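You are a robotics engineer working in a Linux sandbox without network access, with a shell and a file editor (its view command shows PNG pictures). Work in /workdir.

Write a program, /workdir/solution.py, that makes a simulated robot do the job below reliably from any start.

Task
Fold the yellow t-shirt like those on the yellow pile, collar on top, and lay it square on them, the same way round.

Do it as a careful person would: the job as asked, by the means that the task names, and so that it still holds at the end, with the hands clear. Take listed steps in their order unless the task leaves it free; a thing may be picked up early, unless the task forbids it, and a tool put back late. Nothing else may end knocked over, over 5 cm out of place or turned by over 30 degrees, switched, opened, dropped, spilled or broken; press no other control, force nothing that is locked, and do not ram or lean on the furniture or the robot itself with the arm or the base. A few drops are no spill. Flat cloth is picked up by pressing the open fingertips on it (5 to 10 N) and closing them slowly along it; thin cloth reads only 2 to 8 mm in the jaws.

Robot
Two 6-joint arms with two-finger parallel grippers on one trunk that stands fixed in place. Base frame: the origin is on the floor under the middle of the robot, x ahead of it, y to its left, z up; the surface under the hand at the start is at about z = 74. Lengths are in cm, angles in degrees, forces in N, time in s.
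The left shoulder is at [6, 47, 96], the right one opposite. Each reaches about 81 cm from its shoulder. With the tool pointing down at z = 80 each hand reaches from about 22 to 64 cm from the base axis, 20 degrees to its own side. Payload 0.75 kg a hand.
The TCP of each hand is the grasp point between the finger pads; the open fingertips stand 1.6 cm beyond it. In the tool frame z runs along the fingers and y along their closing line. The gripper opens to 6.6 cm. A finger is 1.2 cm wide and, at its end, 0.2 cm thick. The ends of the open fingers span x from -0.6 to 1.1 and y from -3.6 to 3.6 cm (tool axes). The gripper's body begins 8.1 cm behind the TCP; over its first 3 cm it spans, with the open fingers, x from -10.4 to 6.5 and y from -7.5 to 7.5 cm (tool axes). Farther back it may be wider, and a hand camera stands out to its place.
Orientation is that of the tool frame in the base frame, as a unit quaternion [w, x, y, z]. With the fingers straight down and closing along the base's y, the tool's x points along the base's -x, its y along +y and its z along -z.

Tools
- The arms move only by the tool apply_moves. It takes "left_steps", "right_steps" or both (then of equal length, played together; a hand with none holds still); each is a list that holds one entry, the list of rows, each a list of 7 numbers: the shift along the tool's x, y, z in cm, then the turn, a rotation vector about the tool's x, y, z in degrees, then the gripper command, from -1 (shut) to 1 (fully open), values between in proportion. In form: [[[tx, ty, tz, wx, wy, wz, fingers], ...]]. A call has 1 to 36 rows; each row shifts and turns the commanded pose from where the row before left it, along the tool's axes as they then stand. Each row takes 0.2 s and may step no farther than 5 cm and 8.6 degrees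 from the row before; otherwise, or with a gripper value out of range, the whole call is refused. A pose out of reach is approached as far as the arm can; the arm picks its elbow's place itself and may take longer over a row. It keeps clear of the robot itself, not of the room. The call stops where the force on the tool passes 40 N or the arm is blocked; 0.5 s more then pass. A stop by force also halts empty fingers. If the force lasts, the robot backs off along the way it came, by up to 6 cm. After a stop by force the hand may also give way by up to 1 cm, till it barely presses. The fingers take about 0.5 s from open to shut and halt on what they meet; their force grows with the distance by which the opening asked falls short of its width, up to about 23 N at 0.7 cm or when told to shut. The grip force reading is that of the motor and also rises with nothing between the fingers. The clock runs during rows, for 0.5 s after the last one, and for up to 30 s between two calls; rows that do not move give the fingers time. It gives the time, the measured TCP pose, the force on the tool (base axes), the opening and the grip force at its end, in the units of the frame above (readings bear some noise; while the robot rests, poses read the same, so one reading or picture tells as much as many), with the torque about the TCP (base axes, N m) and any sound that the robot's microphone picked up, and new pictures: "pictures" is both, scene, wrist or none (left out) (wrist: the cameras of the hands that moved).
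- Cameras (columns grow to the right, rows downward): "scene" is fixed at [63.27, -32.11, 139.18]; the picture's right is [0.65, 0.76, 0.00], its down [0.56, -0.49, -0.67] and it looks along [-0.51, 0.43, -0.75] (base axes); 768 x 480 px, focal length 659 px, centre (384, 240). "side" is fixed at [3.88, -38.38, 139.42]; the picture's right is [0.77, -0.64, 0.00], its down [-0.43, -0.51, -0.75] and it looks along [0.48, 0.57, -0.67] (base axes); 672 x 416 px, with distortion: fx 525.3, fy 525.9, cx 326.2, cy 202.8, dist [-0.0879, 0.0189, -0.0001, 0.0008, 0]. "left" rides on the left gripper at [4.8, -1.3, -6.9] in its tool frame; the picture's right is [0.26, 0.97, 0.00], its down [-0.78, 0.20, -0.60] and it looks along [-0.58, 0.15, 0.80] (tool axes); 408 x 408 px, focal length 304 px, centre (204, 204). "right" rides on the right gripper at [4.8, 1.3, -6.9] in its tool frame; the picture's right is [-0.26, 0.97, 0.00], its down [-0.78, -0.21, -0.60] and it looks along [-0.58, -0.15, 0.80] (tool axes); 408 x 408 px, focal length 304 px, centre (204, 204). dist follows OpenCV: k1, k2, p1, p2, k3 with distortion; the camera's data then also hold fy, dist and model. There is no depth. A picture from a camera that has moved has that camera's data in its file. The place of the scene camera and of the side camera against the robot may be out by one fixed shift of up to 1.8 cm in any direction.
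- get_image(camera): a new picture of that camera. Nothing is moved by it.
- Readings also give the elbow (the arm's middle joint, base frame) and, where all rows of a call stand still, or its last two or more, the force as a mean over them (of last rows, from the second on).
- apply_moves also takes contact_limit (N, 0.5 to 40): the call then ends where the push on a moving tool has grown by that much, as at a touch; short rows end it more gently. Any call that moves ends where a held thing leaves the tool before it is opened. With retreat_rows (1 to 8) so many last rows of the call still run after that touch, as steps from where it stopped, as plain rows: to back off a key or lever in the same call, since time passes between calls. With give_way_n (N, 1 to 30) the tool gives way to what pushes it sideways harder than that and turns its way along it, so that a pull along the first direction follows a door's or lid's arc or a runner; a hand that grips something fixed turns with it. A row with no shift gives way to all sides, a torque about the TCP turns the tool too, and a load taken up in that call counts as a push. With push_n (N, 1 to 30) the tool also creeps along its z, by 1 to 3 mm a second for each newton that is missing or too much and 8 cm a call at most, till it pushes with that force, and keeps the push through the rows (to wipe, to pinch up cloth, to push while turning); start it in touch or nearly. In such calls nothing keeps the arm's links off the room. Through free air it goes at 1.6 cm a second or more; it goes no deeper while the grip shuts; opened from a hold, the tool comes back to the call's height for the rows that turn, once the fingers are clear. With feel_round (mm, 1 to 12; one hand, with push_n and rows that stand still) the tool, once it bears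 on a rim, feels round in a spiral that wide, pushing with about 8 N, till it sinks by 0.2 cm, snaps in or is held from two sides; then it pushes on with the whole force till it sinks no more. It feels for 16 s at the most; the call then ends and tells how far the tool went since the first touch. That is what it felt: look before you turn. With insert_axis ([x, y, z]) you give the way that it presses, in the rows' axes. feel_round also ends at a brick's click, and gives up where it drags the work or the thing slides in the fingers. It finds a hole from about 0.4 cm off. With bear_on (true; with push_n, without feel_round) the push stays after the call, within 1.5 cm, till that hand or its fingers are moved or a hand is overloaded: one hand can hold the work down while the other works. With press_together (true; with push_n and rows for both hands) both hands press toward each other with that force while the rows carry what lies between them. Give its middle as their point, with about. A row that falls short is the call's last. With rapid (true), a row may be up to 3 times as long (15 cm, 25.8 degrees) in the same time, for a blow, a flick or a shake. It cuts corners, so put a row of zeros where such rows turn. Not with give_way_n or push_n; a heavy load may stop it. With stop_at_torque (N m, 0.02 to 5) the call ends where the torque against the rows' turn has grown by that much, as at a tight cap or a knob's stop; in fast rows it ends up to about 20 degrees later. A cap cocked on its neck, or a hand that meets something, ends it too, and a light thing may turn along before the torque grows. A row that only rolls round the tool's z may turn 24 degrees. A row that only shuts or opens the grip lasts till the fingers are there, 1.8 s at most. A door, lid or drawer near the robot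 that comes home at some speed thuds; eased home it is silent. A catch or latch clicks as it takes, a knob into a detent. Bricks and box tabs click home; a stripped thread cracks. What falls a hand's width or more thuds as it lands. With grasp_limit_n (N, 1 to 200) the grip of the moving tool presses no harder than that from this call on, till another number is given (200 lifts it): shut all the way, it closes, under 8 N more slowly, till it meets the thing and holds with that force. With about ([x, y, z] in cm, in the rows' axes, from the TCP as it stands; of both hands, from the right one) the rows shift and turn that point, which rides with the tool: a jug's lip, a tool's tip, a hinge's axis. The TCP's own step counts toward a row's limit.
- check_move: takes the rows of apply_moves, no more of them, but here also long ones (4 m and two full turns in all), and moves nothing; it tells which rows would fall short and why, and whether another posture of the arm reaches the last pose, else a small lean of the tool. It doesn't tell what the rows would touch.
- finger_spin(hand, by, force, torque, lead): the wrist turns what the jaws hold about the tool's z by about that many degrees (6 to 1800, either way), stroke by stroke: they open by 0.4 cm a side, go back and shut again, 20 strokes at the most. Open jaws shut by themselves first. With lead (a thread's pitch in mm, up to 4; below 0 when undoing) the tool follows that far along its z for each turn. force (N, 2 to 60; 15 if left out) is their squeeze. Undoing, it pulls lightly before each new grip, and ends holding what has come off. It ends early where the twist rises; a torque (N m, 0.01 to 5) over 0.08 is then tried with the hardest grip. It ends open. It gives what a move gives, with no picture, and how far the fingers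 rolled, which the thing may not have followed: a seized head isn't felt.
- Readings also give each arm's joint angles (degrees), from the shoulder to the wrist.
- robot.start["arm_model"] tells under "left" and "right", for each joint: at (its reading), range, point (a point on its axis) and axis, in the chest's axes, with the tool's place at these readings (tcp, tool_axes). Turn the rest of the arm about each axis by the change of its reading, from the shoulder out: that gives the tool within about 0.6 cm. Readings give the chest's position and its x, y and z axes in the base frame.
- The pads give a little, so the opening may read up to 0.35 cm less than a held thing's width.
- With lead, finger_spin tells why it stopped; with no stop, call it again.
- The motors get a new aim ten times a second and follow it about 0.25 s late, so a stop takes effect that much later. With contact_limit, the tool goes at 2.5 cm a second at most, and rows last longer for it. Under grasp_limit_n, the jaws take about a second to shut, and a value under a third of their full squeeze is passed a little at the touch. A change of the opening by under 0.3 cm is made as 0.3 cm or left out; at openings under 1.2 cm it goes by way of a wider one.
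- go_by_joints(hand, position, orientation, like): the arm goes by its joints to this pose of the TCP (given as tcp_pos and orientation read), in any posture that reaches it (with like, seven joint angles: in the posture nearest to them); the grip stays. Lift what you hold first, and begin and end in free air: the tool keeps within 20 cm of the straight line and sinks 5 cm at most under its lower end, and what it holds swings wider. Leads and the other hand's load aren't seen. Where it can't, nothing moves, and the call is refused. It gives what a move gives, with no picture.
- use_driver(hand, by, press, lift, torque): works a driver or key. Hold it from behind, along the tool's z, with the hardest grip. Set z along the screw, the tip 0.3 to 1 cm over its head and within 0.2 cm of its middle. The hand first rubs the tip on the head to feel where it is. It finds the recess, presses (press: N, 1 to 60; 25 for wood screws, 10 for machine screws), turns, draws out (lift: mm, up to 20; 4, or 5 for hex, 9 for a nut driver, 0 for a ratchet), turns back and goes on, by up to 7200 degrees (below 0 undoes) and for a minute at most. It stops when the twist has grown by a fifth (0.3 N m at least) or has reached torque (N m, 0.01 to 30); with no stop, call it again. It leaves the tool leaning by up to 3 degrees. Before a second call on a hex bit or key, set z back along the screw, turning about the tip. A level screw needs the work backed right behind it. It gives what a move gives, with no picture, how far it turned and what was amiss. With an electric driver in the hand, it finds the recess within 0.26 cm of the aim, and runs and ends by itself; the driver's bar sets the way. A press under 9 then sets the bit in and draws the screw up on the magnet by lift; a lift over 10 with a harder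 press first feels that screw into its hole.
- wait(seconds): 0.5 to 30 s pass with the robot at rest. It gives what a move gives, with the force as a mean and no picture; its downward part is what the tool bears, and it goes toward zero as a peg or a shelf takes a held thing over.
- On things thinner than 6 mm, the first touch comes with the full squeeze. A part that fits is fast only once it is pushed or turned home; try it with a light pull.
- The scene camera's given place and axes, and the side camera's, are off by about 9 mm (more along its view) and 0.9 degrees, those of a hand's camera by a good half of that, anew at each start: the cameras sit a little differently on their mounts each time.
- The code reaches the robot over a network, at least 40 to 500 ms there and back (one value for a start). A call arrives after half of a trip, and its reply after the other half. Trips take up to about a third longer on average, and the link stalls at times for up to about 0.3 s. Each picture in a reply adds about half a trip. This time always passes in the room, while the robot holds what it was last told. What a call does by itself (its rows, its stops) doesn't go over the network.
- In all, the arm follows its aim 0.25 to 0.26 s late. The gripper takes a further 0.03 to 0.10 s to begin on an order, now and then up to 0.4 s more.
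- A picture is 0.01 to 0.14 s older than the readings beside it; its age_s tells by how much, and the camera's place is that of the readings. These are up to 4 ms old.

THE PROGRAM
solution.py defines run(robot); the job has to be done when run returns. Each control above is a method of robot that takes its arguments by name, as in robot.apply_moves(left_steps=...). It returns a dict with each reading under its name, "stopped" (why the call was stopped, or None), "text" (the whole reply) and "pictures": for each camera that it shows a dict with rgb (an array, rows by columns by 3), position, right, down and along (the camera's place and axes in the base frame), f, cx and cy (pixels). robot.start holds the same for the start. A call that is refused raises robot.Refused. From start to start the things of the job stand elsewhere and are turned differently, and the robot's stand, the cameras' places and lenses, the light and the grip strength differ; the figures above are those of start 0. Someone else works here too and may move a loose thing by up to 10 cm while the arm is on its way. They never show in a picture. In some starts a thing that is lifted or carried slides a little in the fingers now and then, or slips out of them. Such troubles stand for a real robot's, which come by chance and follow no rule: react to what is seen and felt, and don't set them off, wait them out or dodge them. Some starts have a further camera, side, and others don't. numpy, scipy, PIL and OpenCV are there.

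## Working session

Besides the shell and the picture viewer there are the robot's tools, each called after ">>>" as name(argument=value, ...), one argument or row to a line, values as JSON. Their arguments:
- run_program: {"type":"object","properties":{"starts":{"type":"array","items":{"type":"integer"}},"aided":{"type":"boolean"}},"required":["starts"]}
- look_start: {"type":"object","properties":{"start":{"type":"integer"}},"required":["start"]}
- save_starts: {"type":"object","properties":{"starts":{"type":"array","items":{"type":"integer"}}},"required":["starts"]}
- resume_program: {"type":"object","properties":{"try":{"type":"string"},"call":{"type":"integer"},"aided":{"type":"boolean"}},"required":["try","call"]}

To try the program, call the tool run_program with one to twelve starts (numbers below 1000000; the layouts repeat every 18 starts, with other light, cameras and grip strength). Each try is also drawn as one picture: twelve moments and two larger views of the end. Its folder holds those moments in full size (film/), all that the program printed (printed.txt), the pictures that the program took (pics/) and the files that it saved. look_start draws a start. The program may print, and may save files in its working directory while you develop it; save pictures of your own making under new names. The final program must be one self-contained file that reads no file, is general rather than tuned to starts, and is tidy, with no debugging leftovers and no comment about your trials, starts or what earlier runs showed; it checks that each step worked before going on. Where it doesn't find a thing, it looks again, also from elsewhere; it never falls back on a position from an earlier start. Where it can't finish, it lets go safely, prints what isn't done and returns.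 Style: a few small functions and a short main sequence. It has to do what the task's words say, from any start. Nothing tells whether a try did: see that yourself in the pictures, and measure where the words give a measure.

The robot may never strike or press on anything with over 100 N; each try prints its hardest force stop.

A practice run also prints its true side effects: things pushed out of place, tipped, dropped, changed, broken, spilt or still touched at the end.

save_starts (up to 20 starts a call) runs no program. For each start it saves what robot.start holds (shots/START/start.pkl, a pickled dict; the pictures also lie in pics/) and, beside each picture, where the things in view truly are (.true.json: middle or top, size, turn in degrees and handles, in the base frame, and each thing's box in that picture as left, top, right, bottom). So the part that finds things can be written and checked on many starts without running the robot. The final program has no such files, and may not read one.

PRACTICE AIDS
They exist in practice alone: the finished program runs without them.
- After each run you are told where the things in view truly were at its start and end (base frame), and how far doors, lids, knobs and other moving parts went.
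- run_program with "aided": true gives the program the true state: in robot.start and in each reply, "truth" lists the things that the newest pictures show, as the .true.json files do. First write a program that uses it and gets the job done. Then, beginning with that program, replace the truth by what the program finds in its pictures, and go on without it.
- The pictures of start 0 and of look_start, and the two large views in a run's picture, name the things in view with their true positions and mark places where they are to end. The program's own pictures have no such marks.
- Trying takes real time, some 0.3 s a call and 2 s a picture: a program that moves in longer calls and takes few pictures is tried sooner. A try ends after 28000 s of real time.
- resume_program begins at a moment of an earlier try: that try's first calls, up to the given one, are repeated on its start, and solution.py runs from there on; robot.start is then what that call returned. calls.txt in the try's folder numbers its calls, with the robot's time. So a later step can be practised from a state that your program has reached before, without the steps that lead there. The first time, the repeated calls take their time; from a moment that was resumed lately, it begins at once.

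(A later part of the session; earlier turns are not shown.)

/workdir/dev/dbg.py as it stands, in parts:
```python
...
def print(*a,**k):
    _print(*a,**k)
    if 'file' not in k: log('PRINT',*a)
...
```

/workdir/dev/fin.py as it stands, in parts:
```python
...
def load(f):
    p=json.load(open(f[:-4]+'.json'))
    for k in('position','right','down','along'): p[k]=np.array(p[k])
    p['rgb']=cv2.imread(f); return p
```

```bash
cd /workdir; sed -n 660,970p dev/main.py; cat dev/dbg.py | cut -c1-220 | head -150; cat dev/var.py dev/mk.sh
```

```text
        spots = self.arms.pinch(self.poses(frame, 0, TABLE + 1, 0, opening), HALF_PRESS)
        offsets = {hand: frame.local(p[X] + 1j * p[Y]).imag for hand, p in spots.items()}
        self.lean += 2 * (self.offsets["left"] - self.offsets["right"] - offsets["left"] + offsets["right"])
        self.offsets = offsets
        self.spread(TENSION)

    def follow(self, frame, floor, points, **options):
        self.arms.follow(self.ways(frame, floor, points), **options)

    def release(self, frame, floor, forward, z, tilt, away):
        self.arms.release(self.ways(frame, floor, [(forward, z + 0.1, tilt, -0.2), (forward + away, z + 3, tilt, -0.2),
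                                                   (forward + away, 12, tilt, -0.2)]))


def shove(arms, strip):
    """Slide the strip lengthwise away from the robot. Its drag draws the hands together, so they spread."""
    crest, start = Crest(arms, strip.width - 2.3, SPLAY), strip.across(SHOVE_U)
    shift = NECK_X - SHOVE_U - start.origin
    shift = shift.real + 1j * np.clip(shift.imag, -2, 2)
    turn = np.clip(-angle(start.direction), -6, 6)
    poses = []
    for t in np.linspace(0, 1, 7):
        poses.append(crest.poses(Frame(start.origin + shift * t, start.direction * unit(turn * t)), 0, SHOVE_Z, 0, 1))
        crest.spread(SPREAD * (0.4 if t < 0.1 else 0.12))
    slide(arms, {hand: [both[hand] for both in poses] for hand in HANDS}, SHOVE_Z)


def tuck(arms, strip):
    """Lift the strip near its hem till the hem hangs free, and lay it down with the hem beneath."""
    line, crest = strip.across(strip.length - TUCK), Crest(arms, strip.width)
    crest.take(line, TUCK_OPENING)
    t, e = TUCK, TUCK_END
    crest.follow(line, TABLE, [(1, 4, -10), (t + 2 + e, t + TUCK_LIFT, -32)], step=2, hold=1)
    crest.follow(line, TABLE, [(t + e, t, -32), (5 + e, 0.6 * t, -25), (1.5 + e, 3.2, -15), (e, 1.8, -5)], step=2, hold=1)
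    crest.release(line, TABLE, e, 1.8, -5, -0.7)


def drag_onto(arms, strip, way, pile):
    """Take the strip by its middle, roll that over the tucked end and draw it across the pile, collar trailing."""
    line, crest = strip.across(MIDDLE), Crest(arms, strip.width, SPLAY)
    pile = Frame(pile.world(1j * BIAS), pile.direction)
    crest.take(line, DRAG_OPENING)
    crest.follow(line, TABLE, [(way * (unit(a).real - 1), 1.5 + way * unit(a).imag, -15) for a in (12, 35, 60)], step=1.6)
    end = END + max(0, 21 - min(p[X] for p in crest.poses(pile, END, PILE_TOP).values()))
    arms.holding = crest.poses(pile, end, PILE_TOP + 0.9, 14)
    crest.follow(pile, PILE_TOP, DRAG, step=1.6)
    crest.follow(pile, PILE_TOP, [(end, 2.4, 14)], step=1.4, hold=1)
    crest.release(pile, PILE_TOP, end, 2.4, 14, 0)


# ---------------------------------------------------------------- sliding the pile

class Push:
    """A push of the pile by one of its sides, along the arc from one frame to another. The frames may be arrays."""

    def __init__(self, start, end):
        self.start, self.end = start, end
        self.turn = angle(end.direction / start.direction)
        chord = (end.origin - start.origin) / start.direction / unit(self.turn / 2) + 1e-6
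        self.side = unit(90 * np.round(angle(chord) / 90))
        self.chord = chord / self.side
        self.depth = np.where(abs(self.side.imag) > 0.5, PILE_WIDTH, PILE_LENGTH) / 2
        self.room = (PILE_WIDTH + PILE_LENGTH) / 2 - self.depth - 5.5
        self.offset = -(self.depth * self.chord.imag + 120 * np.radians(self.turn)) / np.maximum(self.chord.real, 4)

    def at(self, t):
        """The pile's frame, the fingertips' place and their heading after a share of the push."""
        arc = self.chord * t * np.sinc(self.turn * t / 360) / np.sinc(self.turn / 360) * unit(self.turn * t / 2)
        pile = Frame(self.start.world(arc * self.side), self.start.direction * unit(self.turn * t))
        tips = pile.world(self.side * (1j * np.clip(self.offset, -self.room, self.room) - self.depth - 0.5))
        return pile, tips, pile.direction * self.side

    def strain(self, hand):
        """How far the push takes a hand too near the robot or too far from its shoulder."""
        strain = 0
        for t in (0, 0.5, 1):
            _, tips, heading = self.at(t)
            outward = tips - 2 * heading * (t == 0) - SHOULDER[hand]
            radial = (outward / heading).real / abs(outward)
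            faults = (2 * (19.8 + 2.5 * heading.real - outward.real), (abs(outward) - 57 - 3 * radial) / 2,
                      radial * (radial > 0) * (33 - abs(outward)) / 4, outward.imag * SIDE[hand] - 18)
            strain = strain + sum(np.maximum(0, fault) ** 2 for fault in faults)
        return strain

    def cost(self, intrusion):
        """How awkward and how unsure the push is. The collar end is soft, and best not pushed on."""
        cost = (3 + (self.chord.real / 27) ** 4 + (self.chord.imag / 1.2) ** 2 + (self.offset / self.room) ** 4
                + (self.turn / 40) ** 4 + 10 * (self.side.real < -0.5) + np.minimum(*map(self.strain, HANDS)))
        for pile in (self.at(0.4)[0], self.at(0.7)[0], self.end):
            cost = cost + np.maximum(0, 30.5 - pile.origin.real) ** 2 + np.maximum(0, intrusion(pile)) ** 2
        return cost

    def way(self, hand, lean, gap):
        """The hand's poses, from a gap before the pile. It leans back as far as the robot and the wall leave room."""
        t = np.r_[0, np.linspace(0, 1, int(abs(self.chord) / 1.5) + 2)]
        _, tips, heading = self.at(t)
        room = min((tips[0].real - 25) / max(heading[0].real, 0.1), (tips[0].imag + 51) / max(heading[0].imag, 0.1))
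        tips[0] -= (gap - 0.8 * (room < 0)) * heading[0]
        outward = tips - SHOULDER[hand]
        radial = max(0, np.mean((outward / heading).real / abs(outward)))
        yaw, lean = angle(heading[0]) + self.turn * t, min(lean + 4 * radial, max(4, 2.7 * room))
        yaw -= 360 * np.round((yaw - angle(outward)).mean() / 360)
        if abs(yaw - angle(outward)).max() > 160:
            yaw, lean = yaw - 180 * np.sign((yaw - angle(outward)).mean()), -lean
        rise = SAG * radial ** 2 * np.minimum(1, abs(tips - tips[0]) / 4)  # an arm that stretches out sags
        return [within_reach(hand, pose(at, TABLE + 0.6 + z, a, lean=lean)) for at, z, a in zip(tips, rise, yaw)]


def plan_push(pile, goal, slack, intrusion):
    """The first of up to four pushes that bring the pile most surely to the goal, give or take a slight turn."""
    sides, lengths, bends = (a.ravel() for a in np.meshgrid(unit(90 * np.arange(4)), np.arange(3, 32, 2.5),
                                                            np.linspace(-2.4, 2.4, 9)))
    turns = np.clip(lengths * bends, -45, 45)
    arcs = sides * lengths * unit(turns / 2)
    misses = np.linspace(-slack, slack, 5)
    via, to_go = Frame(np.full(5, goal.origin), goal.direction * unit(misses)), (misses / 8) ** 2
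    x, y, azimuth = (a.ravel() for a in np.meshgrid(np.arange(32, 60, 4.5), np.arange(-55, -9, 4.5), np.arange(-40, 41, 10)))
    stages = (Frame(via[:, None].world(arcs).ravel(), (via.direction[:, None] * unit(turns)).ravel()),
              Frame(x + 1j * y, unit(azimuth)), Frame(pile.world(arcs), pile.direction * unit(turns)))

    def totals(start):
        push = Push(start, via)
        unsure = ((push.chord.real / 18) ** 2 + (push.turn / (12 + slack)) ** 2) * (via.origin == goal.origin)
        return push.cost(intrusion) + unsure + to_go

    for stage in stages:
        least = totals(stage[:, None]).min(1)
        best = least.argsort()[:400]
        via = Frame(np.r_[via.origin, stage.origin[best]], np.r_[via.direction, stage.direction[best]])
        to_go = np.r_[to_go, least[best]]
    return Push(pile, via[totals(pile).argmin()])


def push_pile(arms, push, lean):
    """Come down beside the pile and push it with the fingertips riding lightly on the table."""
    hand = min(reversed(HANDS), key=push.strain)
    for gap in tries("the fingers find no room beside the pile", 2):
        way = push.way(hand, lean, 2.8 + 2 * gap)
        arms.hover({hand: way[0]})
        arms.go({hand: [arms.aim[hand]]}, hold=7, push_n=SETTLE)
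        if arms.aim[hand][Z] < TABLE + 1.5:
            break
        arms.rise([hand])
    sunk = arms.aim[hand][Z] - way[0][Z]
    arms.follow({hand: [change(p, z=p[Z] + sunk) for p in way[1:]]}, step=PUSH_STEP, hold=1, push_n=RIDE)
    arms.go({hand: [change(arms.aim[hand], -2 * push.at(1)[2], z=max(TABLE + 2, arms.aim[hand][Z]))]})


class Pile:
    """The pile of folded shirts: where it stood, and where it was seen last."""

    def __init__(self, arms, eyes):
        self.arms, self.eyes, self.top = arms, eyes, PILE_TOP
        self.home = self.frame = eyes.first_pile()

    def look(self, guess=None, grips=(1,)):
        self.frame, self.views = self.eyes.pile(guess or self.frame, self.top, grips)

    def slide(self, goal, slack, lean, arrived, intrusion=lambda pile: -1):
        """Push the pile and look at it, till it has arrived. It is kept from the wall and from overshooting."""
        right = min(self.home.origin.imag - 2.5, SHOULDER["right"].imag + 3)
        left = max(self.frame.origin.imag, goal.origin.imag) + 1
        blocked = False
        for count in tries("the pile does not get to its place", 10):
            if arrived(self.frame, count):
                return
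            push = plan_push(self.frame, goal, slack,
                             lambda pile: np.maximum(intrusion(pile), np.maximum(right - pile.origin.imag, pile.origin.imag - left)))
            slant, blocked = 0 if blocked else lean, True
            with self.arms.guard():
                push_pile(self.arms, push, slant)
                blocked = False
            self.look(push.at(0.5 if blocked else 1)[0])

    def cloth(self):
        """The yellow cells on and beside the pile, in its frame."""
        found = shapes(self.views, [TABLE + 0.6])
        return self.frame.local(np.concatenate([s.cells for s in found if abs(s.middle - self.frame.origin) < 45]))


# ---------------------------------------------------------------- the steps

def turn_crosswise(arms, eyes, pattern):
    """Turn the shirt's collar to the left, so that each hand reaches one end of the side folds."""
    shirt = pattern.frame
    y = shirt.world(pattern.length / 2).imag
    goal = Frame(45.3 + 1j * (y + np.clip(1 - y, -4.5, 4.5) + pattern.length / 2), -1j)
    for _ in tries("the shirt does not turn crosswise"):
        with arms.guard():
            turn_cloth(arms, shirt, goal, SPOTS, SLIDE_Z)
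        shirt = pattern.locate(eyes.cloth())
        if shirt.near(goal, 5, 10):
            return shirt


def fold_sides(arms, eyes, pattern, shirt):
    for side, breadth in ((-1, pattern.half_span + 13), (1, PILE_WIDTH + 4.5)):
        for _ in tries("a side does not fold under"):
            with arms.guard():
                fold_side(arms, pattern, shirt, side)
            shape = eyes.cloth()
            folded = shape.breadth(shirt.direction) < breadth
            if folded and side > 0:
                return Strip(shape.cells, shirt.direction)
            shirt = pattern.locate_by_half(shape, shirt)
            if folded:
                break


def turn_collar_away(arms, eyes, strip):
    goal = Frame(TURNED_X + 0j, unit(177))
    for _ in tries("the folded shirt does not turn"):
        with arms.guard():
            turn_cloth(arms, strip.frame, goal, STRIP_SPOTS, STRIP_Z)
        strip = Strip(eyes.cloth((-1, 1)).cells, -1 - 1j)
        if strip.frame.near(goal, 7, 15):
            return strip


def make_room(arms, eyes, strip):
    for _ in tries("the folded shirt does not slide out"):
        with arms.guard():
            shove(arms, strip)
        strip = Strip(eyes.cloth((-1, 1)).cells, part=(15, 42))
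        if strip.frame.origin.real > NECK_X - 3.5:
            return strip


def tuck_hem(arms, eyes, strip):
    length = strip.length
    for _ in tries("the hem does not tuck under"):
        with arms.guard():
            tuck(arms, strip)
        strip = Strip(eyes.cloth((-1, 1)).cells, part=(4, 26))
        if strip.length < length - TUCK / 2:
            return strip


def fetch_pile(pile, strip):
    """Slide the pile in between the robot and the shirt."""
    dock = Frame(DOCK_X + 1j * strip.frame.world(strip.length + 10).imag, (-strip.frame.direction) ** 0.5)

    def intrusion(frame):
        edge = [frame.local(strip.frame.world(strip.length - u + 0.5j * v * strip.width))
                for u, v in ((0, -1), (0, 0), (0, 1), (7, 1), (14, 1), (21, 1))]
        overlaps = [np.minimum(PILE_LENGTH / 2 + 2.5 - abs(p.real), PILE_WIDTH / 2 + 5 - abs(p.imag)) for p in edge]
        return np.max(overlaps, 0)

    def arrived(frame, count):
        miss = dock.local(frame.origin)
        return frame.near(dock, 4 + 0.2 * count, 12 + count) and miss.imag > -2 and miss.real > -1.5 - 0.1 * count

    pile.slide(dock, 4, LEAN_OUT, arrived, intrusion)


def lay_on_pile(arms, pile, way):
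    for _ in tries("the shirt does not get onto the pile"):
        pile.look(grips=(-1, 1))
        cells = pile.cloth()
        cells = cells[cells.real > PILE_LENGTH / 2 + 3.5]
        if len(cells) == 0 or cells.real.max() < PILE_LENGTH / 2 + MIDDLE + 3:
            raise Trouble("the shirt lies only partly on the pile")
        with arms.guard():
            drag_onto(arms, Strip(pile.frame.world(cells), part=(4, 26)), way, pile.frame)
        pile.top = PILE_TOP + 1
        pile.look()
        if np.percentile(pile.cloth().real, 99) < PILE_LENGTH / 2 + 6:
            return


def square_up(arms, pile):
    """Close in on the pile's shoulders from both sides, which nudges in whatever overhangs."""
    def beside(gap):
        return {hand: pose(pile.frame.world(5 + 1j * SIDE[hand] * (PILE_WIDTH / 2 + gap)), TABLE + 0.8,
                           angle(pile.frame.direction) - 90 * SIDE[hand], lean=SQUEEZE_LEAN) for hand in HANDS}

    with arms.guard():
        arms.hover(beside(5.5))
        arms.follow({hand: [p] for hand, p in beside(SQUEEZE).items()}, step=0.8, hold=3)
        arms.follow({hand: [p] for hand, p in beside(4).items()}, step=2)
    pile.look()


def put_pile_back(pile):
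    pile.slide(pile.home, 14, BACK_LEAN, lambda frame, count: frame.near(pile.home, 2.4 + 0.15 * count, 17 + count))


def run(robot):
    arms = Arms(robot)
    eyes = Eyes(arms)
    try:
        pattern = eyes.first_look()
        shirt = turn_crosswise(arms, eyes, pattern)
        strip = fold_sides(arms, eyes, pattern, shirt)
        strip = turn_collar_away(arms, eyes, strip)
        strip = make_room(arms, eyes, strip)
        strip = tuck_hem(arms, eyes, strip)
        pile = Pile(arms, eyes)
        try:
            fetch_pile(pile, strip)
            lay_on_pile(arms, pile, strip.length - MIDDLE)
            square_up(arms, pile)
        finally:
            put_pile_back(pile)
    except Trouble as trouble:
        arms.let_go()
        print("Not done:", trouble)


# ================= DEBUG LAYER
import sys, pickle, traceback
np.set_printoptions(precision=1, suppress=True, linewidth=200)
KEYS={(63.3, -32.1, 139.2): 0, (65.6, -29.2, 135.3): 1, (60.6, -45.7, 122.9): 2, (59.2, 38.2, 129.1): 3, (1.4, -37.3, 138.0): 4, (1.8, 29.3, 142.8): 5, (70.2, 1.2, 140.8): 6, (3.6, 32.7, 144.5): 7, (65.9, 41.5, 122.8): 8
PILES={0:(37.2,-45.5,-57),1:(42.4,-41.2,-121),2:(34.1,-44,-75),3:(44.6,-45.1,-113),4:(57.6,-51.8,-117),5:(38.7,-43.3,-117),6:(50.4,-37.5,-76),7:(46,-45,-71),8:(39.8,-42.4,-120),9:(44.9,-42.2,-114),10:(37.8,-45.2,-109),11
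def log(*a):
    with open('log.txt','a') as f: print(*a,file=f)
def joints(h,p):
    M=rotation(p).as_matrix(); w=p[:3]-21.6*M[:,2]-[6,47*SIDE[h],96]; d=np.linalg.norm(w); L1,L2=30.58,30.0
    az=np.arctan2(w[1],w[0]); e=np.array([np.cos(az),np.sin(az),0]); s=np.array([-e[1],e[0],0])
    el=np.arcsin(w[2]/d)+np.arccos(np.clip((L1*L1+d*d-L2*L2)/(2*L1*d),-1,1))
    f=w-L1*(np.cos(el)*e+[0,0,np.sin(el)]); f/=np.linalg.norm(f)
    a,b,c=Rot.from_matrix(np.stack([np.cross(s,f),s,f],1).T@M).as_euler('ZYZ',degrees=True)
    return np.array([-SIDE[h]*np.degrees(az),78.7-np.degrees(el),d,-SIDE[h]*a,b,-SIDE[h]*c,w[0]+6])
class D: n=0; sheet=[]; truth=[]; views=None; calls=0
def caller():
    return '/'.join([f.name for f in traceback.extract_stack() if f.name not in('run','send','go','_send','caller','_run','<module>','follow','views_','main','<lambda>','search','_push','_hover','_pile','_cloth','look','
def _send(s,path,options,old=Arms.send):
    tag=caller(); err=''; D.calls+=1
    for h,ps in path.items():
        J=np.array([joints(h,p) for p in [s.aim[h]]+ps])
        if J[:,2].max()>59.8 or abs(J[:,5]).max()>168 or J[:,4].max()>122 or abs(np.diff(J[:,[3,5]],axis=0)).max()>25 or J[:,1].max()>69 or J[:,6].min()<21.5: log('LIMIT',tag,h,J.min(0),J.max(0))
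    want={h:ps[-1] for h,ps in path.items()}
    try: return old(s,path,options)
    except Trouble as e: err=str(e)[:170]; raise
    finally:
        D.truth=s.reply.get('truth') or D.truth
        sh=re.search(r'\w+ hand out of reach.*',s.reply['text']); err+=sh[0][:200] if sh else ''
        for h in path: log(f"{D.calls:3d} {tag} t={s.reply['time_s']:.0f} {h[0]}",want[h],'off',(s.reading(h,want[h])-want[h])[:6],'F',np.array(s.reply[h+'_contact_force']),'w',s.width(h),err and 'ERR '+err)
        if options.get('pictures')=='both': log('SNAP',D.calls,[(t['neck'],t['own_corners']) if 'neck' in t else (t['centre'][:2],t['yaw']) for t in s.reply.get('truth',[]) if 'shirt' in t['name']])
        if tag.endswith('shut_on') and want[h][GRIP]<-.9: log('PINCH',{h[0]:s.width(h) for h in path})
Arms.send=_send
def top(views,z=74.5,x=(14,86),y=(-64,34),k=5):
    G=np.arange(x[1],x[0],-1/k)[:,None]+1j*np.arange(y[1],y[0],-1/k)[None,:]; out=np.zeros(G.shape+(3,)); W=np.zeros(G.shape)+1e-9
    for v in views:
        p=v.pixel(G,z); c=v.camera()[0]; w=(sample(v.hidden,p)==0)/(abs(G-c[0]-1j*c[1])**2+50**2)**4*1e14
        im=v.picture['rgb'].astype('f'); im=im*190/np.median(im[...,0][v.yellow]) if v.yellow.any() else im
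        out+=cv2.remap(im,p.real.astype('f'),p.imag.astype('f'),cv2.INTER_CUBIC)*w[...,None]; W+=w
    im=np.clip(out/W[...,None],0,255).astype(np.uint8)
    for a in range(20,90,10):
        for b in range(-60,40,10): cv2.circle(im,(int((y[1]-b)*k),int((x[1]-a)*k)),1,(0,0,255),-1)
    return im
def views_(s,*a,old=Eyes.views,**k):
    V=old(s,*a,**k); D.views=V; D.n+=1
    cv2.imwrite(f'L{D.n:02d}.png',top(V,74.5 if 'pile' not in caller()[-5:] or 'first_look' in caller() else 78.7)[:,:,::-1])
    t=[(t['centre'],t['yaw']) if 'yaw' in t else ('neck',t['neck'],'own',t['own_corners'],'cor',t['corners'],'top',t['top_z'],t['lies_open']) for t in D.truth if 'shirt' in t['name']]
    log(f'LOOK {D.n} call {D.calls}',caller(),t); return V
Eyes.views=views_
def _match(views,guess,top,sweep=45,old=match_pile):
    F,sc=old(views,guess,top,sweep); log('PILE',f'{sc:.2f} {F.origin:.1f} {angle(F.direction):.1f}'); return F,sc
match_pile=_match
def _calib(views,old=calibrate):
    r=old(views); log('CALIB',round(r,2),*[v.error for v in views]); return r
calibrate=_calib
def profile(shape,F):
    L=F.local(shape.cells); us=np.arange(3,43,5.5); s=[L.imag[abs(L.real-u)<.5] for u in us]
    log('PROF',f'{F.origin:.1f} {angle(F.direction):.1f} u {L.real.min():.1f} {L.real.max():.1f}','lo',np.array([a.min() if len(a) else 0 for a in s]),'hi',np.array([a.max() if len(a) else 0 for a in s]))
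def wrap(name,fn):
    old=globals()[name]; globals()[name]=lambda *a,**k: fn(old,*a,**k)
def _fitted(s,points,outside,keep=lambda local:slice(None),old=Frame.fitted):
    F=old(s,points,outside,keep); log('FIT',caller(),f'{F.origin:.1f} {angle(F.direction):.1f} misfit {F.misfit:.2f} from {s.origin:.1f} {angle(s.direction):.1f}'); return F
Frame.fitted=_fitted
def _cloth(s,grips=(1,),old=Eyes.cloth):
    S=old(s,grips); v=np.ptp(S.cells.imag)>np.ptp(S.cells.real)-8; F=Frame(S.middle,-1j if v else -1); L=F.local(S.cells)
    profile(S,Frame(F.world(L.real.min()+1.5),F.direction)); log('BREADTH',round(S.breadth(F.direction),1)); return S
Eyes.cloth=_cloth
def _strip(s,*a,old=Strip.__init__,**k):
    old(s,*a,**k); log('STRIP',f'{s.frame.origin:.1f} {angle(-s.frame.direction):.1f} L {s.length:.1f} w {s.width:.1f}')
Strip.__init__=_strip
def _push(old,arms,p,lean):
    log('PUSH',min(reversed(HANDS),key=p.strain)[0],f'{p.start.origin:.1f} {angle(p.start.direction):.0f} > {p.end.origin:.1f} {angle(p.end.direction):.0f} chord {p.chord:.1f} off {p.offset:.1f} cost {p.cost(lambda p:0):
wrap('push_pile',_push)
_print=print
def print(*a,**k):
    _print(*a,**k)
    if 'file' not in k: log('PRINT',*a)
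def _hover(s,spots,*a,old=Arms.hover):
    if 'turn' in caller(): log('TURN',{h[0]:p for h,p in spots.items()})
    old(s,spots,*a)
Arms.hover=_hover
_run=run
def run(robot):
    k=KEYS.get(tuple(robot.start['pictures']['scene']['position'].round(1)),-1)
    v=VARIANTS.get(k,{}); globals().update(v); log('VARIANT',k,v)
    try: _run(robot)
    except Exception: log('CRASH',traceback.format_exc()[-600:])
DD=[(12,13.8,-15),(4,13.3,-10),(-3,7.5,0)]
VARIANTS={k:dict(DRAG=DD) for k in (18,22,24,26,28,33)}
cd /workdir; cat dev/main.py dev/dbg.py dev/var.py > solution.py
```

```bash
cd /workdir; cat dev/rides2.py | head -40; python3 dev/rides2.py 025 2>&1 | tail -50; cat dev/score.py | head -40
```

```text
# rides2.py runs : per push: hand, radial share, lean, settle z/F, end z/F
import sys,re,glob,numpy as np
R=[]
for run in sys.argv[1].split(','):
  for f in sorted(glob.glob(f'/workdir/runs/{run}_start*/log.txt')):
    L=open(f).read().split('\n')
    for i,l in enumerate(L):
        if not l.startswith('PUSH'): continue
        rows=[]
        for k in L[i+1:]:
            if k.startswith(('LOOK','PRINT')): break
            m=re.search(r'slide/push_pile t=\d+ ([lr]) \[([^\]]*)\] off \[([^\]]*)\] F \[([^\]]*)\]',k)
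            if m: rows.append((m[1],*[np.array(x.split(),float) for x in m.groups()[1:]],'ERR' in k,'put_' in k))
        if len(rows)<2: continue
        h,p0,o0,F0,_,back=rows[0]; _,p1,o1,F1,e,_=rows[1]
        a=complex(*(p0[:2]+o0[:2])); b=complex(*p1[:2]); S=6+(47j if h=='l' else -47j)
        R.append((f.split('/')[3][2:].replace('_start','.'),h,back,abs(b-S)-abs(a-S),abs(b-a),abs(a-S),p0[5],p0[2]+o0[2],F0[2],p1[2]+o1[2],F1[2],e))
for h in 'lr':
  for back in (False,True):
    for lo,hi in((-40,-4),(-4,4),(4,40)):
        Q=np.array([r[3:11] for r in R if r[1]==h and r[2]==back and lo<=r[3]<hi and not r[-1]])
        if len(Q): print(h,'back' if back else 'out ',f'dr {lo}..{hi} n={len(Q)} z0 {np.percentile(Q[:,4],[0,50,100]).round(1)} F0 {np.percentile(Q[:,5],[0,50,100]).round()} z1-z0 {np.percentile(Q[:,6]-Q[:,4],[0,25,50,75,90,100]).round(1)} F1 {np.percentile(Q[:,7],[0,50,100]).round()}')
for r in R:
    if r[-1] or r[9]-r[7]>.6: print(*[round(x,1) if isinstance(x,float) else x for x in r])
l out  dr 4..40 n=1 z0 [74.4 74.4 74.4] F0 [6. 6. 6.] z1-z0 [0. 0. 0. 0. 0. 0.] F1 [2. 2. 2.]
l back dr 4..40 n=12 z0 [74.  74.2 74.4] F0 [-1.  4. 16.] z1-z0 [0.  0.1 0.2 0.4 1.2 2. ] F1 [0. 2. 3.]
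r out  dr -40..-4 n=13 z0 [74.  74.2 74.3] F0 [ 4. 11. 13.] z1-z0 [-0.1  0.1  0.2  0.3  0.4  0.6] F1 [-2.  0.  2.]
r out  dr -4..4 n=13 z0 [74.  74.2 74.4] F0 [ 1. 10. 15.] z1-z0 [-0.1  0.   0.1  0.4  0.6  0.7] F1 [-1.  2.  4.]
r out  dr 4..40 n=20 z0 [73.9 74.2 75.1] F0 [ 2. 13. 19.] z1-z0 [-0.4  0.1  0.3  0.6  0.8  0.8] F1 [1. 2. 5.]
r back dr -40..-4 n=15 z0 [73.9 74.3 74.6] F0 [ 5.  7. 16.] z1-z0 [0.1 0.1 0.2 0.3 0.4 0.5] F1 [-3. -1.  1.]
r back dr -4..4 n=18 z0 [74.1 76.1 76.5] F0 [ 3.  6. 14.] z1-z0 [-1.6  0.   0.   0.2  0.2  0.4] F1 [-2.  6. 14.]
r back dr 4..40 n=2 z0 [74.7 74.7 74.7] F0 [1. 1. 2.] z1-z0 [0.9 0.9 1.  1.  1.1 1.1] F1 [1. 1. 2.]
5.18 r False 9.0 24.3 26.5 13.1 74.3 1.9 74.2 -0.4 True
5.18 r False 8.9 11.3 36.3 15.6 74.3 13.3 75.1 0.9 False
5.18 l True 14.1 16.1 45.6 15.4 74.1 9.5 75.0 1.9 False
5.19 r False 9.0 15.5 34.9 4.2 74.0 14.4 74.8 4.6 False
5.22 r True 12.1 12.1 27.6 16.5 74.7 2.0 75.8 1.6 False
5.23 r False 3.2 22.0 35.2 14.6 74.3 12.9 75.0 1.8 False
5.23 r False 8.3 14.2 35.1 15.6 74.4 11.3 75.1 1.8 False
5.25 l True 16.5 18.5 42.6 16.5 74.3 12.3 75.5 2.8 False
5.28 r False 6.4 24.1 33.9 3.8 74.1 11.9 74.9 2.7 False
5.29 r True 9.2 9.2 29.9 17.0 74.7 0.8 75.6 1.1 False
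5.33 l True 18.6 20.9 41.4 16.7 74.3 13.4 76.3 2.1 False
5.35 r False 10.6 25.1 30.6 5.0 74.1 10.0 74.1 -0.7 True
5.35 r False 4.0 20.4 34.5 13.6 74.3 14.0 75.0 2.2 False
# score.py run starts : packet in the frame of the top pile shirt when laid (L) and at the end (E)
import sys,re,numpy as np
for s in sys.argv[2].split(','):
    L=open(f'/workdir/runs/{sys.argv[1]}_start{s}/log.txt').read().split('\n'); rows=[]; after=False; pin=[]; T=None; first=''
    for l in L:
        if l.startswith('PINCH'): pin.append('/'.join(re.findall(r'[\d.]+',l)))
        if 'drag_onto' in l: after=True
        if l.startswith('LOOK') and after:
            n=T=None
            for e in eval(l[l.index('['):]):
                if e[0]=='neck': n=e
                elif e[0][2]>76: T=(complex(*e[0][:2]),e[1]+90)
            if n and T:
                f=lambda p:(complex(*p[:2])-T[0])/np.exp(1j*np.radians(T[1]))
                c=sorted((f(p) for p in n[5]),key=np.angle)
                first=first or f'laid {f(n[1]):.1f}'.replace('j',''); rows.append((f'neck {f(n[1]):.1f} cor '+' '.join(f'{q:.1f}' for q in c)+f' hem {f(n[3][0]):.0f} {f(n[3][1]):.0f} top {n[7]} {n[8]} @{T[0].imag:.0f}').replace('j',''))
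    print(s,' '.join(pin) if len(sys.argv)>3 else '',first,rows[-1] if rows else '')
```

```bash
cd /workdir; ls runs | sed 's/_start.*//' | uniq -c | tail -4; ls -d runs/024* | sed 's/.*start//' | tr '\n' ','; echo; cat dev/pick.py; S=$(ls -d runs/024* | sed 's/.*start//' | sort -n | tr '\n' ',' | sed 's/,$//'); python3 dev/pick.py 024 $S tuck,laid 1900; python3 dev/score.py 024 $S
```

```text
     12 022
      1 023
     12 024
     12 025
0,1,11,12,13,14,15,16,17,2,3,4,
# pick.py run starts tag[,tag] [width]: ortho looks chosen by stage. tags: spin f1 f2 turn shove tuck dock laid end
import sys,glob,re,cv2,os,numpy as np
run,starts,tags=sys.argv[1],sys.argv[2].split(','),sys.argv[3].split(','); W=int(sys.argv[4]) if len(sys.argv)>4 else 1900
if os.path.exists('/tmp/a.png'): os.remove('/tmp/a.png')
BOX=dict(spin=(18,73,-26,28),f1=(28,74,-24,28),f2=(30,58,-24,27),turn=(22,74,-14,14),shove=(32,85,-13,13),tuck=(40,85,-13,13),dock=(30,84,-13,13),laid=(16,48,-16,16))
ims=[]
for s in starts:
    d=f'/workdir/runs/{run}_start{s}'; L=open(d+'/log.txt').read().split('\n')
    looks=[(int(m[1]),m[2]) for m in (re.match(r'LOOK (\d+) call \d+ (\S+)',l) for l in L) if m]
    for t in tags:
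        key,i=dict(spin=('crosswise',-1),f1=('fold_sides',0),f2=('fold_sides',-1),turn=('collar_away',-1),shove=('make_room',-1),tuck=('tuck_hem',-1),dock=('lay_on',0),laid=('lay_on',-1),end=('',-1))[t]
        try: n=[k for k,c in looks if key in c][i]
        except IndexError: continue
        im=cv2.imread(f'{d}/L{n:02d}.png')
        if t=='end':
            p=complex(re.findall(r'PILE [\d.]+ ([\d.]+[+-][\d.]+j)',' '.join(L))[-1]); b=(p.real-17,p.real+17,p.imag-17,p.imag+17)
        else: b=BOX[t]
        o=cv2.warpAffine(im,np.array([[1,0,-(34-b[3])*5],[0,1,-(86-b[1])*5]],float),(int((b[3]-b[2])*5),int((b[1]-b[0])*5)))
        if t in('laid','end'): o=cv2.resize(o,None,fx=1.45,fy=1.45,interpolation=cv2.INTER_CUBIC)
        if t=='f2': o=np.ascontiguousarray(np.rot90(o,-1))
        cv2.putText(o,f'{s} {t}',(2,12),0,.45,(0,0,200),1); ims.append(o)
H=max(i.shape[0] for i in ims); rows=[[]]
for i in ims:
    if sum(j.shape[1] for j in rows[-1])+i.shape[1]>W: rows.append([])
    rows[-1].append(np.pad(i,((0,H-i.shape[0]),(0,0),(0,0))))
rows=[np.hstack(r) for r in rows]; w=max(r.shape[1] for r in rows)
cv2.imwrite('/tmp/a.png',np.vstack([np.pad(r,((0,0),(0,w-r.shape[1]),(0,0))) for r in rows]))
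0  laid 12.3-2.1 neck 12.5-2.4 cor -8.9-8.9 11.1-10.6 11.1+8.9 -8.2+7.3 hem 11+2 6-4 top 82.1 0.27 @-47
1  laid 11.5-0.4 neck 11.5-0.6 cor -9.3-8.7 10.4-9.7 10.2+10.1 -8.4+8.4 hem 7+5 10-2 top 82.1 0.27 @-41
2  laid 9.6-0.8 neck 9.7-0.9 cor -11.5-8.5 8.8-9.7 7.9+9.4 -12.5+9.1 hem 6+7 2-6 top 81.9 0.29 @-44
3  laid 8.9-1.6 neck 8.9-2.2 cor -13.7-9.3 7.8-10.9 7.6+8.6 -12.5+7.7 hem 5+3 3-6 top 81.8 0.3 @-45
4  laid 11.8+1.8 neck 11.9+1.1 cor -9.6-8.1 10.7-8.5 10.5+10.7 -9.0+9.1 hem 5+4 3-4 top 82.5 0.29 @-18
11  laid 9.4+1.8 neck 9.4+1.6 cor -10.5-8.1 9.2-7.9 6.5+13.1 -11.9+10.1 hem 5+12 8-1 top 81.4 0.29 @-13
12  laid 11.5-0.4 neck 11.6-0.3 cor -11.3-7.9 11.9-8.0 9.7+10.3 -11.7+7.9 hem 4+5 2-1 top 81.9 0.29 @-41
13  laid 10.8+1.8 neck 10.9+1.3 cor -10.8-8.3 10.1-8.6 9.1+11.1 -10.6+9.5 hem 8+4 2-6 top 81.7 0.3 @-38
14  laid 11.3+1.3 neck 11.4+0.9 cor -10.3-8.1 11.2-7.7 9.4+10.6 -10.4+8.3 hem 1+8 8-2 top 81.8 0.28 @-39
15  laid 9.5+1.5 neck 9.6+1.1 cor -12.1-8.0 9.5-7.9 8.1+9.9 -12.5+8.1 hem 5+10 5-3 top 82.6 0.3 @-38
16  laid 9.1+0.1 neck 9.4-0.3 cor -11.3-8.0 8.7-8.9 8.4+9.6 -11.5+9.1 hem 6+4 6-4 top 82.2 0.28 @-48
17  laid 9.5+1.0 neck 9.5+0.7 cor -11.8-7.2 8.1-9.6 9.0+9.6 -11.9+7.9 hem 3+4 6-1 top 82.1 0.27 @-45
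```

View /tmp/a.png

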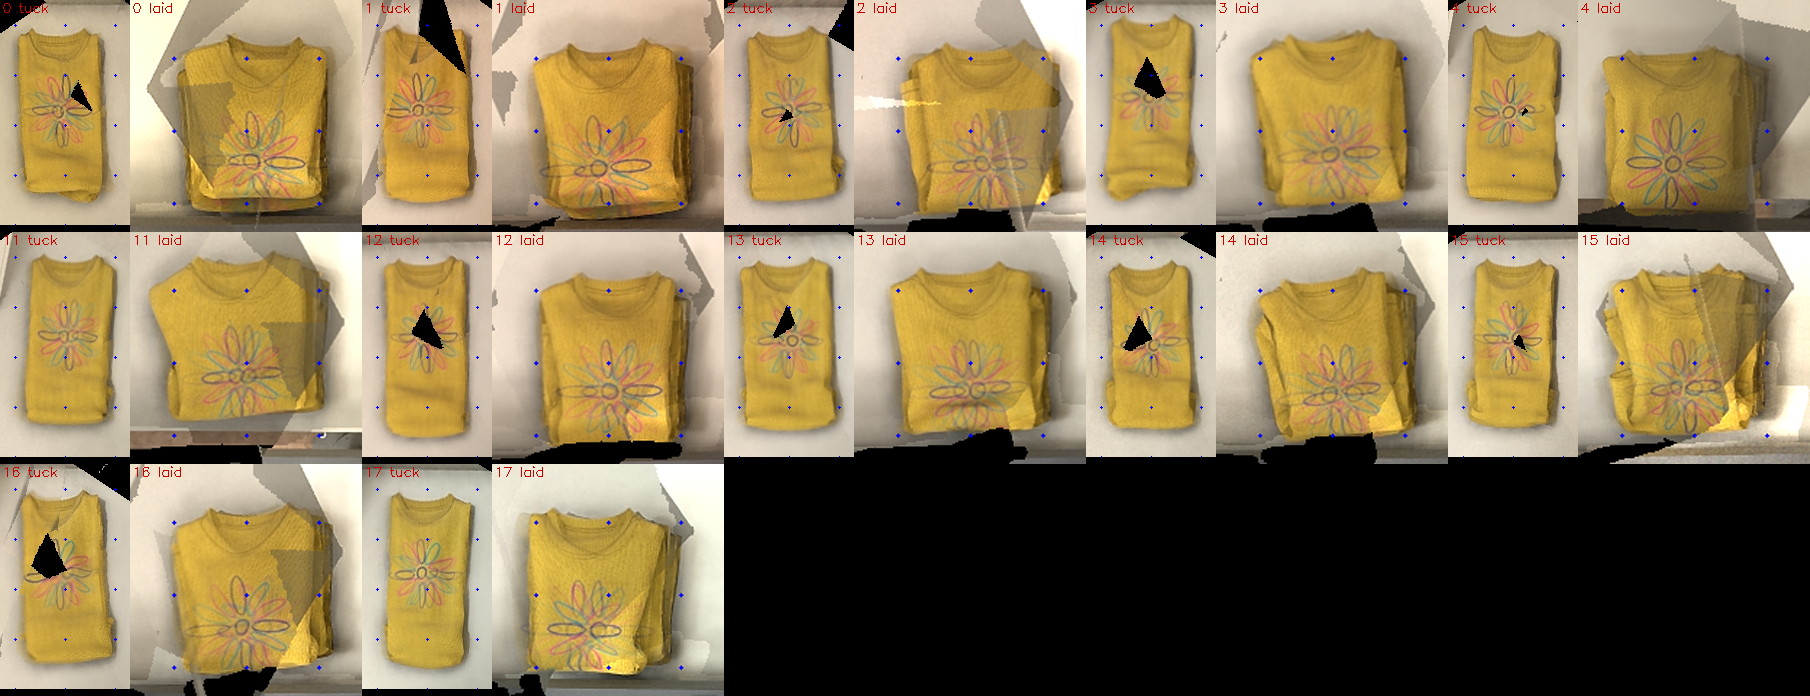

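```bash
cd /workdir; ls runs/024_start16 runs/024_start16/film; python3 - <<'E'
from PIL import Image
im=Image.open('/workdir/runs/024_start16/film.png'); print(im.size)
E
ls shots/0/pics; python3 -c "
import json;d=json.load(open([f for f in __import__('glob').glob('/workdir/shots/0/**/*scene*.true.json',recursive=True)][0]));print(json.dumps(d)[:2500])"
```

```text
runs/024_start16:
L01.png
L02.png
L03.png
L04.png
L05.png
L06.png
L07.png
L08.png
L09.png
L10.png
L11.png
L12.png
L13.png
L14.png
L15.png
L16.png
L17.png
calls.txt
film
film.png
log.txt
pics
printed.txt
solution.py

runs/024_start16/film:
00_0s.png
01_18s.png
02_41s.png
03_64s.png
04_86s.png
05_107s.png
06_138s.png
07_170s.png
08_201s.png
09_241s.png
10_291s.png
11_324s.png
(1280, 1000)
000_left.json
000_left.png
000_left.true.json
000_right.json
000_right.png
000_right.true.json
000_scene.json
000_scene.png
000_scene.true.json
000_side.json
000_side.png
000_side.true.json
{"time_s": 0.0, "things": [{"name": "yellow t-shirt", "centre": [42.2, -7.2, 74.2], "corners": [[66.1, -22.8, 74.2], [64.6, 10.4, 74.2], [29.6, 17.4, 74.3], [31.9, -33.0, 74.3]], "top_z": 74.8, "own_corners": [[66.1, -22.8, 74.2], [64.6, 10.4, 74.2], [29.6, 17.4, 74.3], [31.9, -33.0, 74.3]], "lies_open": 1.0, "neck": [21.9, -8.2, 74.2], "box": [175, 247, 687, 480]}, {"name": "folded yellow t-shirt", "centre": [37.2, -45.5, 77.1], "size": [18.9, 22.9, 2.1], "yaw": -57.0, "tilt": 0, "foot_top_z": [76.1, 78.2]}, {"name": "letter cube", "centre": [26.1, 32.8, 75.6], "size": [1.2, 1.2, 1.2], "yaw": -86.0, "tilt": 0, "foot_top_z": [75.0, 76.2], "box": [537, 171, 549, 183]}, {"name": "round bead", "centre": [30.5, 35.2, 75.7], "size": [1.6, 1.6, 1.5], "yaw": -74.0, "tilt": 0, "foot_top_z": [75.0, 76.5], "box": [571, 178, 583, 190]}, {"name": "folded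 yellow t-shirt", "centre": [37.5, -46.6, 75.0], "size": [18.9, 22.9, 2.1], "yaw": -59.0, "tilt": 0, "foot_top_z": [73.8, 76.2]}, {"name": "beadable pen", "centre": [40.8, 40.0, 83.0], "size": [1.1, 1.3, 16.0], "yaw": -90.0, "tilt": 0, "foot_top_z": [75.0, 91.0], "box": [660, 119, 695, 192]}, {"name": "letter cube", "centre": [26.1, 37.6, 75.6], "size": [1.2, 1.2, 1.2], "yaw": -90.0, "tilt": 0, "foot_top_z": [75.0, 76.2], "box": [558, 157, 570, 169]}, {"name": "end ball", "centre": [30.5, 40.0, 75.7], "size": [1.4, 1.4, 1.5], "yaw": -90.0, "tilt": 0, "foot_top_z": [75.0, 76.5], "box": [592, 164, 603, 175]}, {"name": "pin board", "centre": [28.3, 40.0, 74.7], "size": [19.0, 8.4, 1.4], "yaw": -90.0, "tilt": 0, "foot_top_z": [74.0, 75.4], "box": [521, 131, 644, 214]}, {"name": "letter cube", "centre": [26.1, 42.4, 75.6], "size": [1.2, 1.2, 1.2], "yaw": -94.0, "tilt": 0, "foot_top_z": [75.0, 76.2], "box": [578, 143, 589, 155]}, {"name": "round bead", "centre": [30.5, 44.8, 75.7], "size": [1.6, 1.6, 1.5], "yaw": -82.0, "tilt": 0, "foot_top_z": [75.0, 76.5], "box": [611, 150, 623, 161]}, {"name": "letter cube", "centre": [26.1, 47.2, 75.6], "size": [1.2, 1.2, 1.2], "yaw": -98.0, "tilt": 0, "foot_top_z": [75.0, 76.2], "box": [597, 132, 608, 142]}]}
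```

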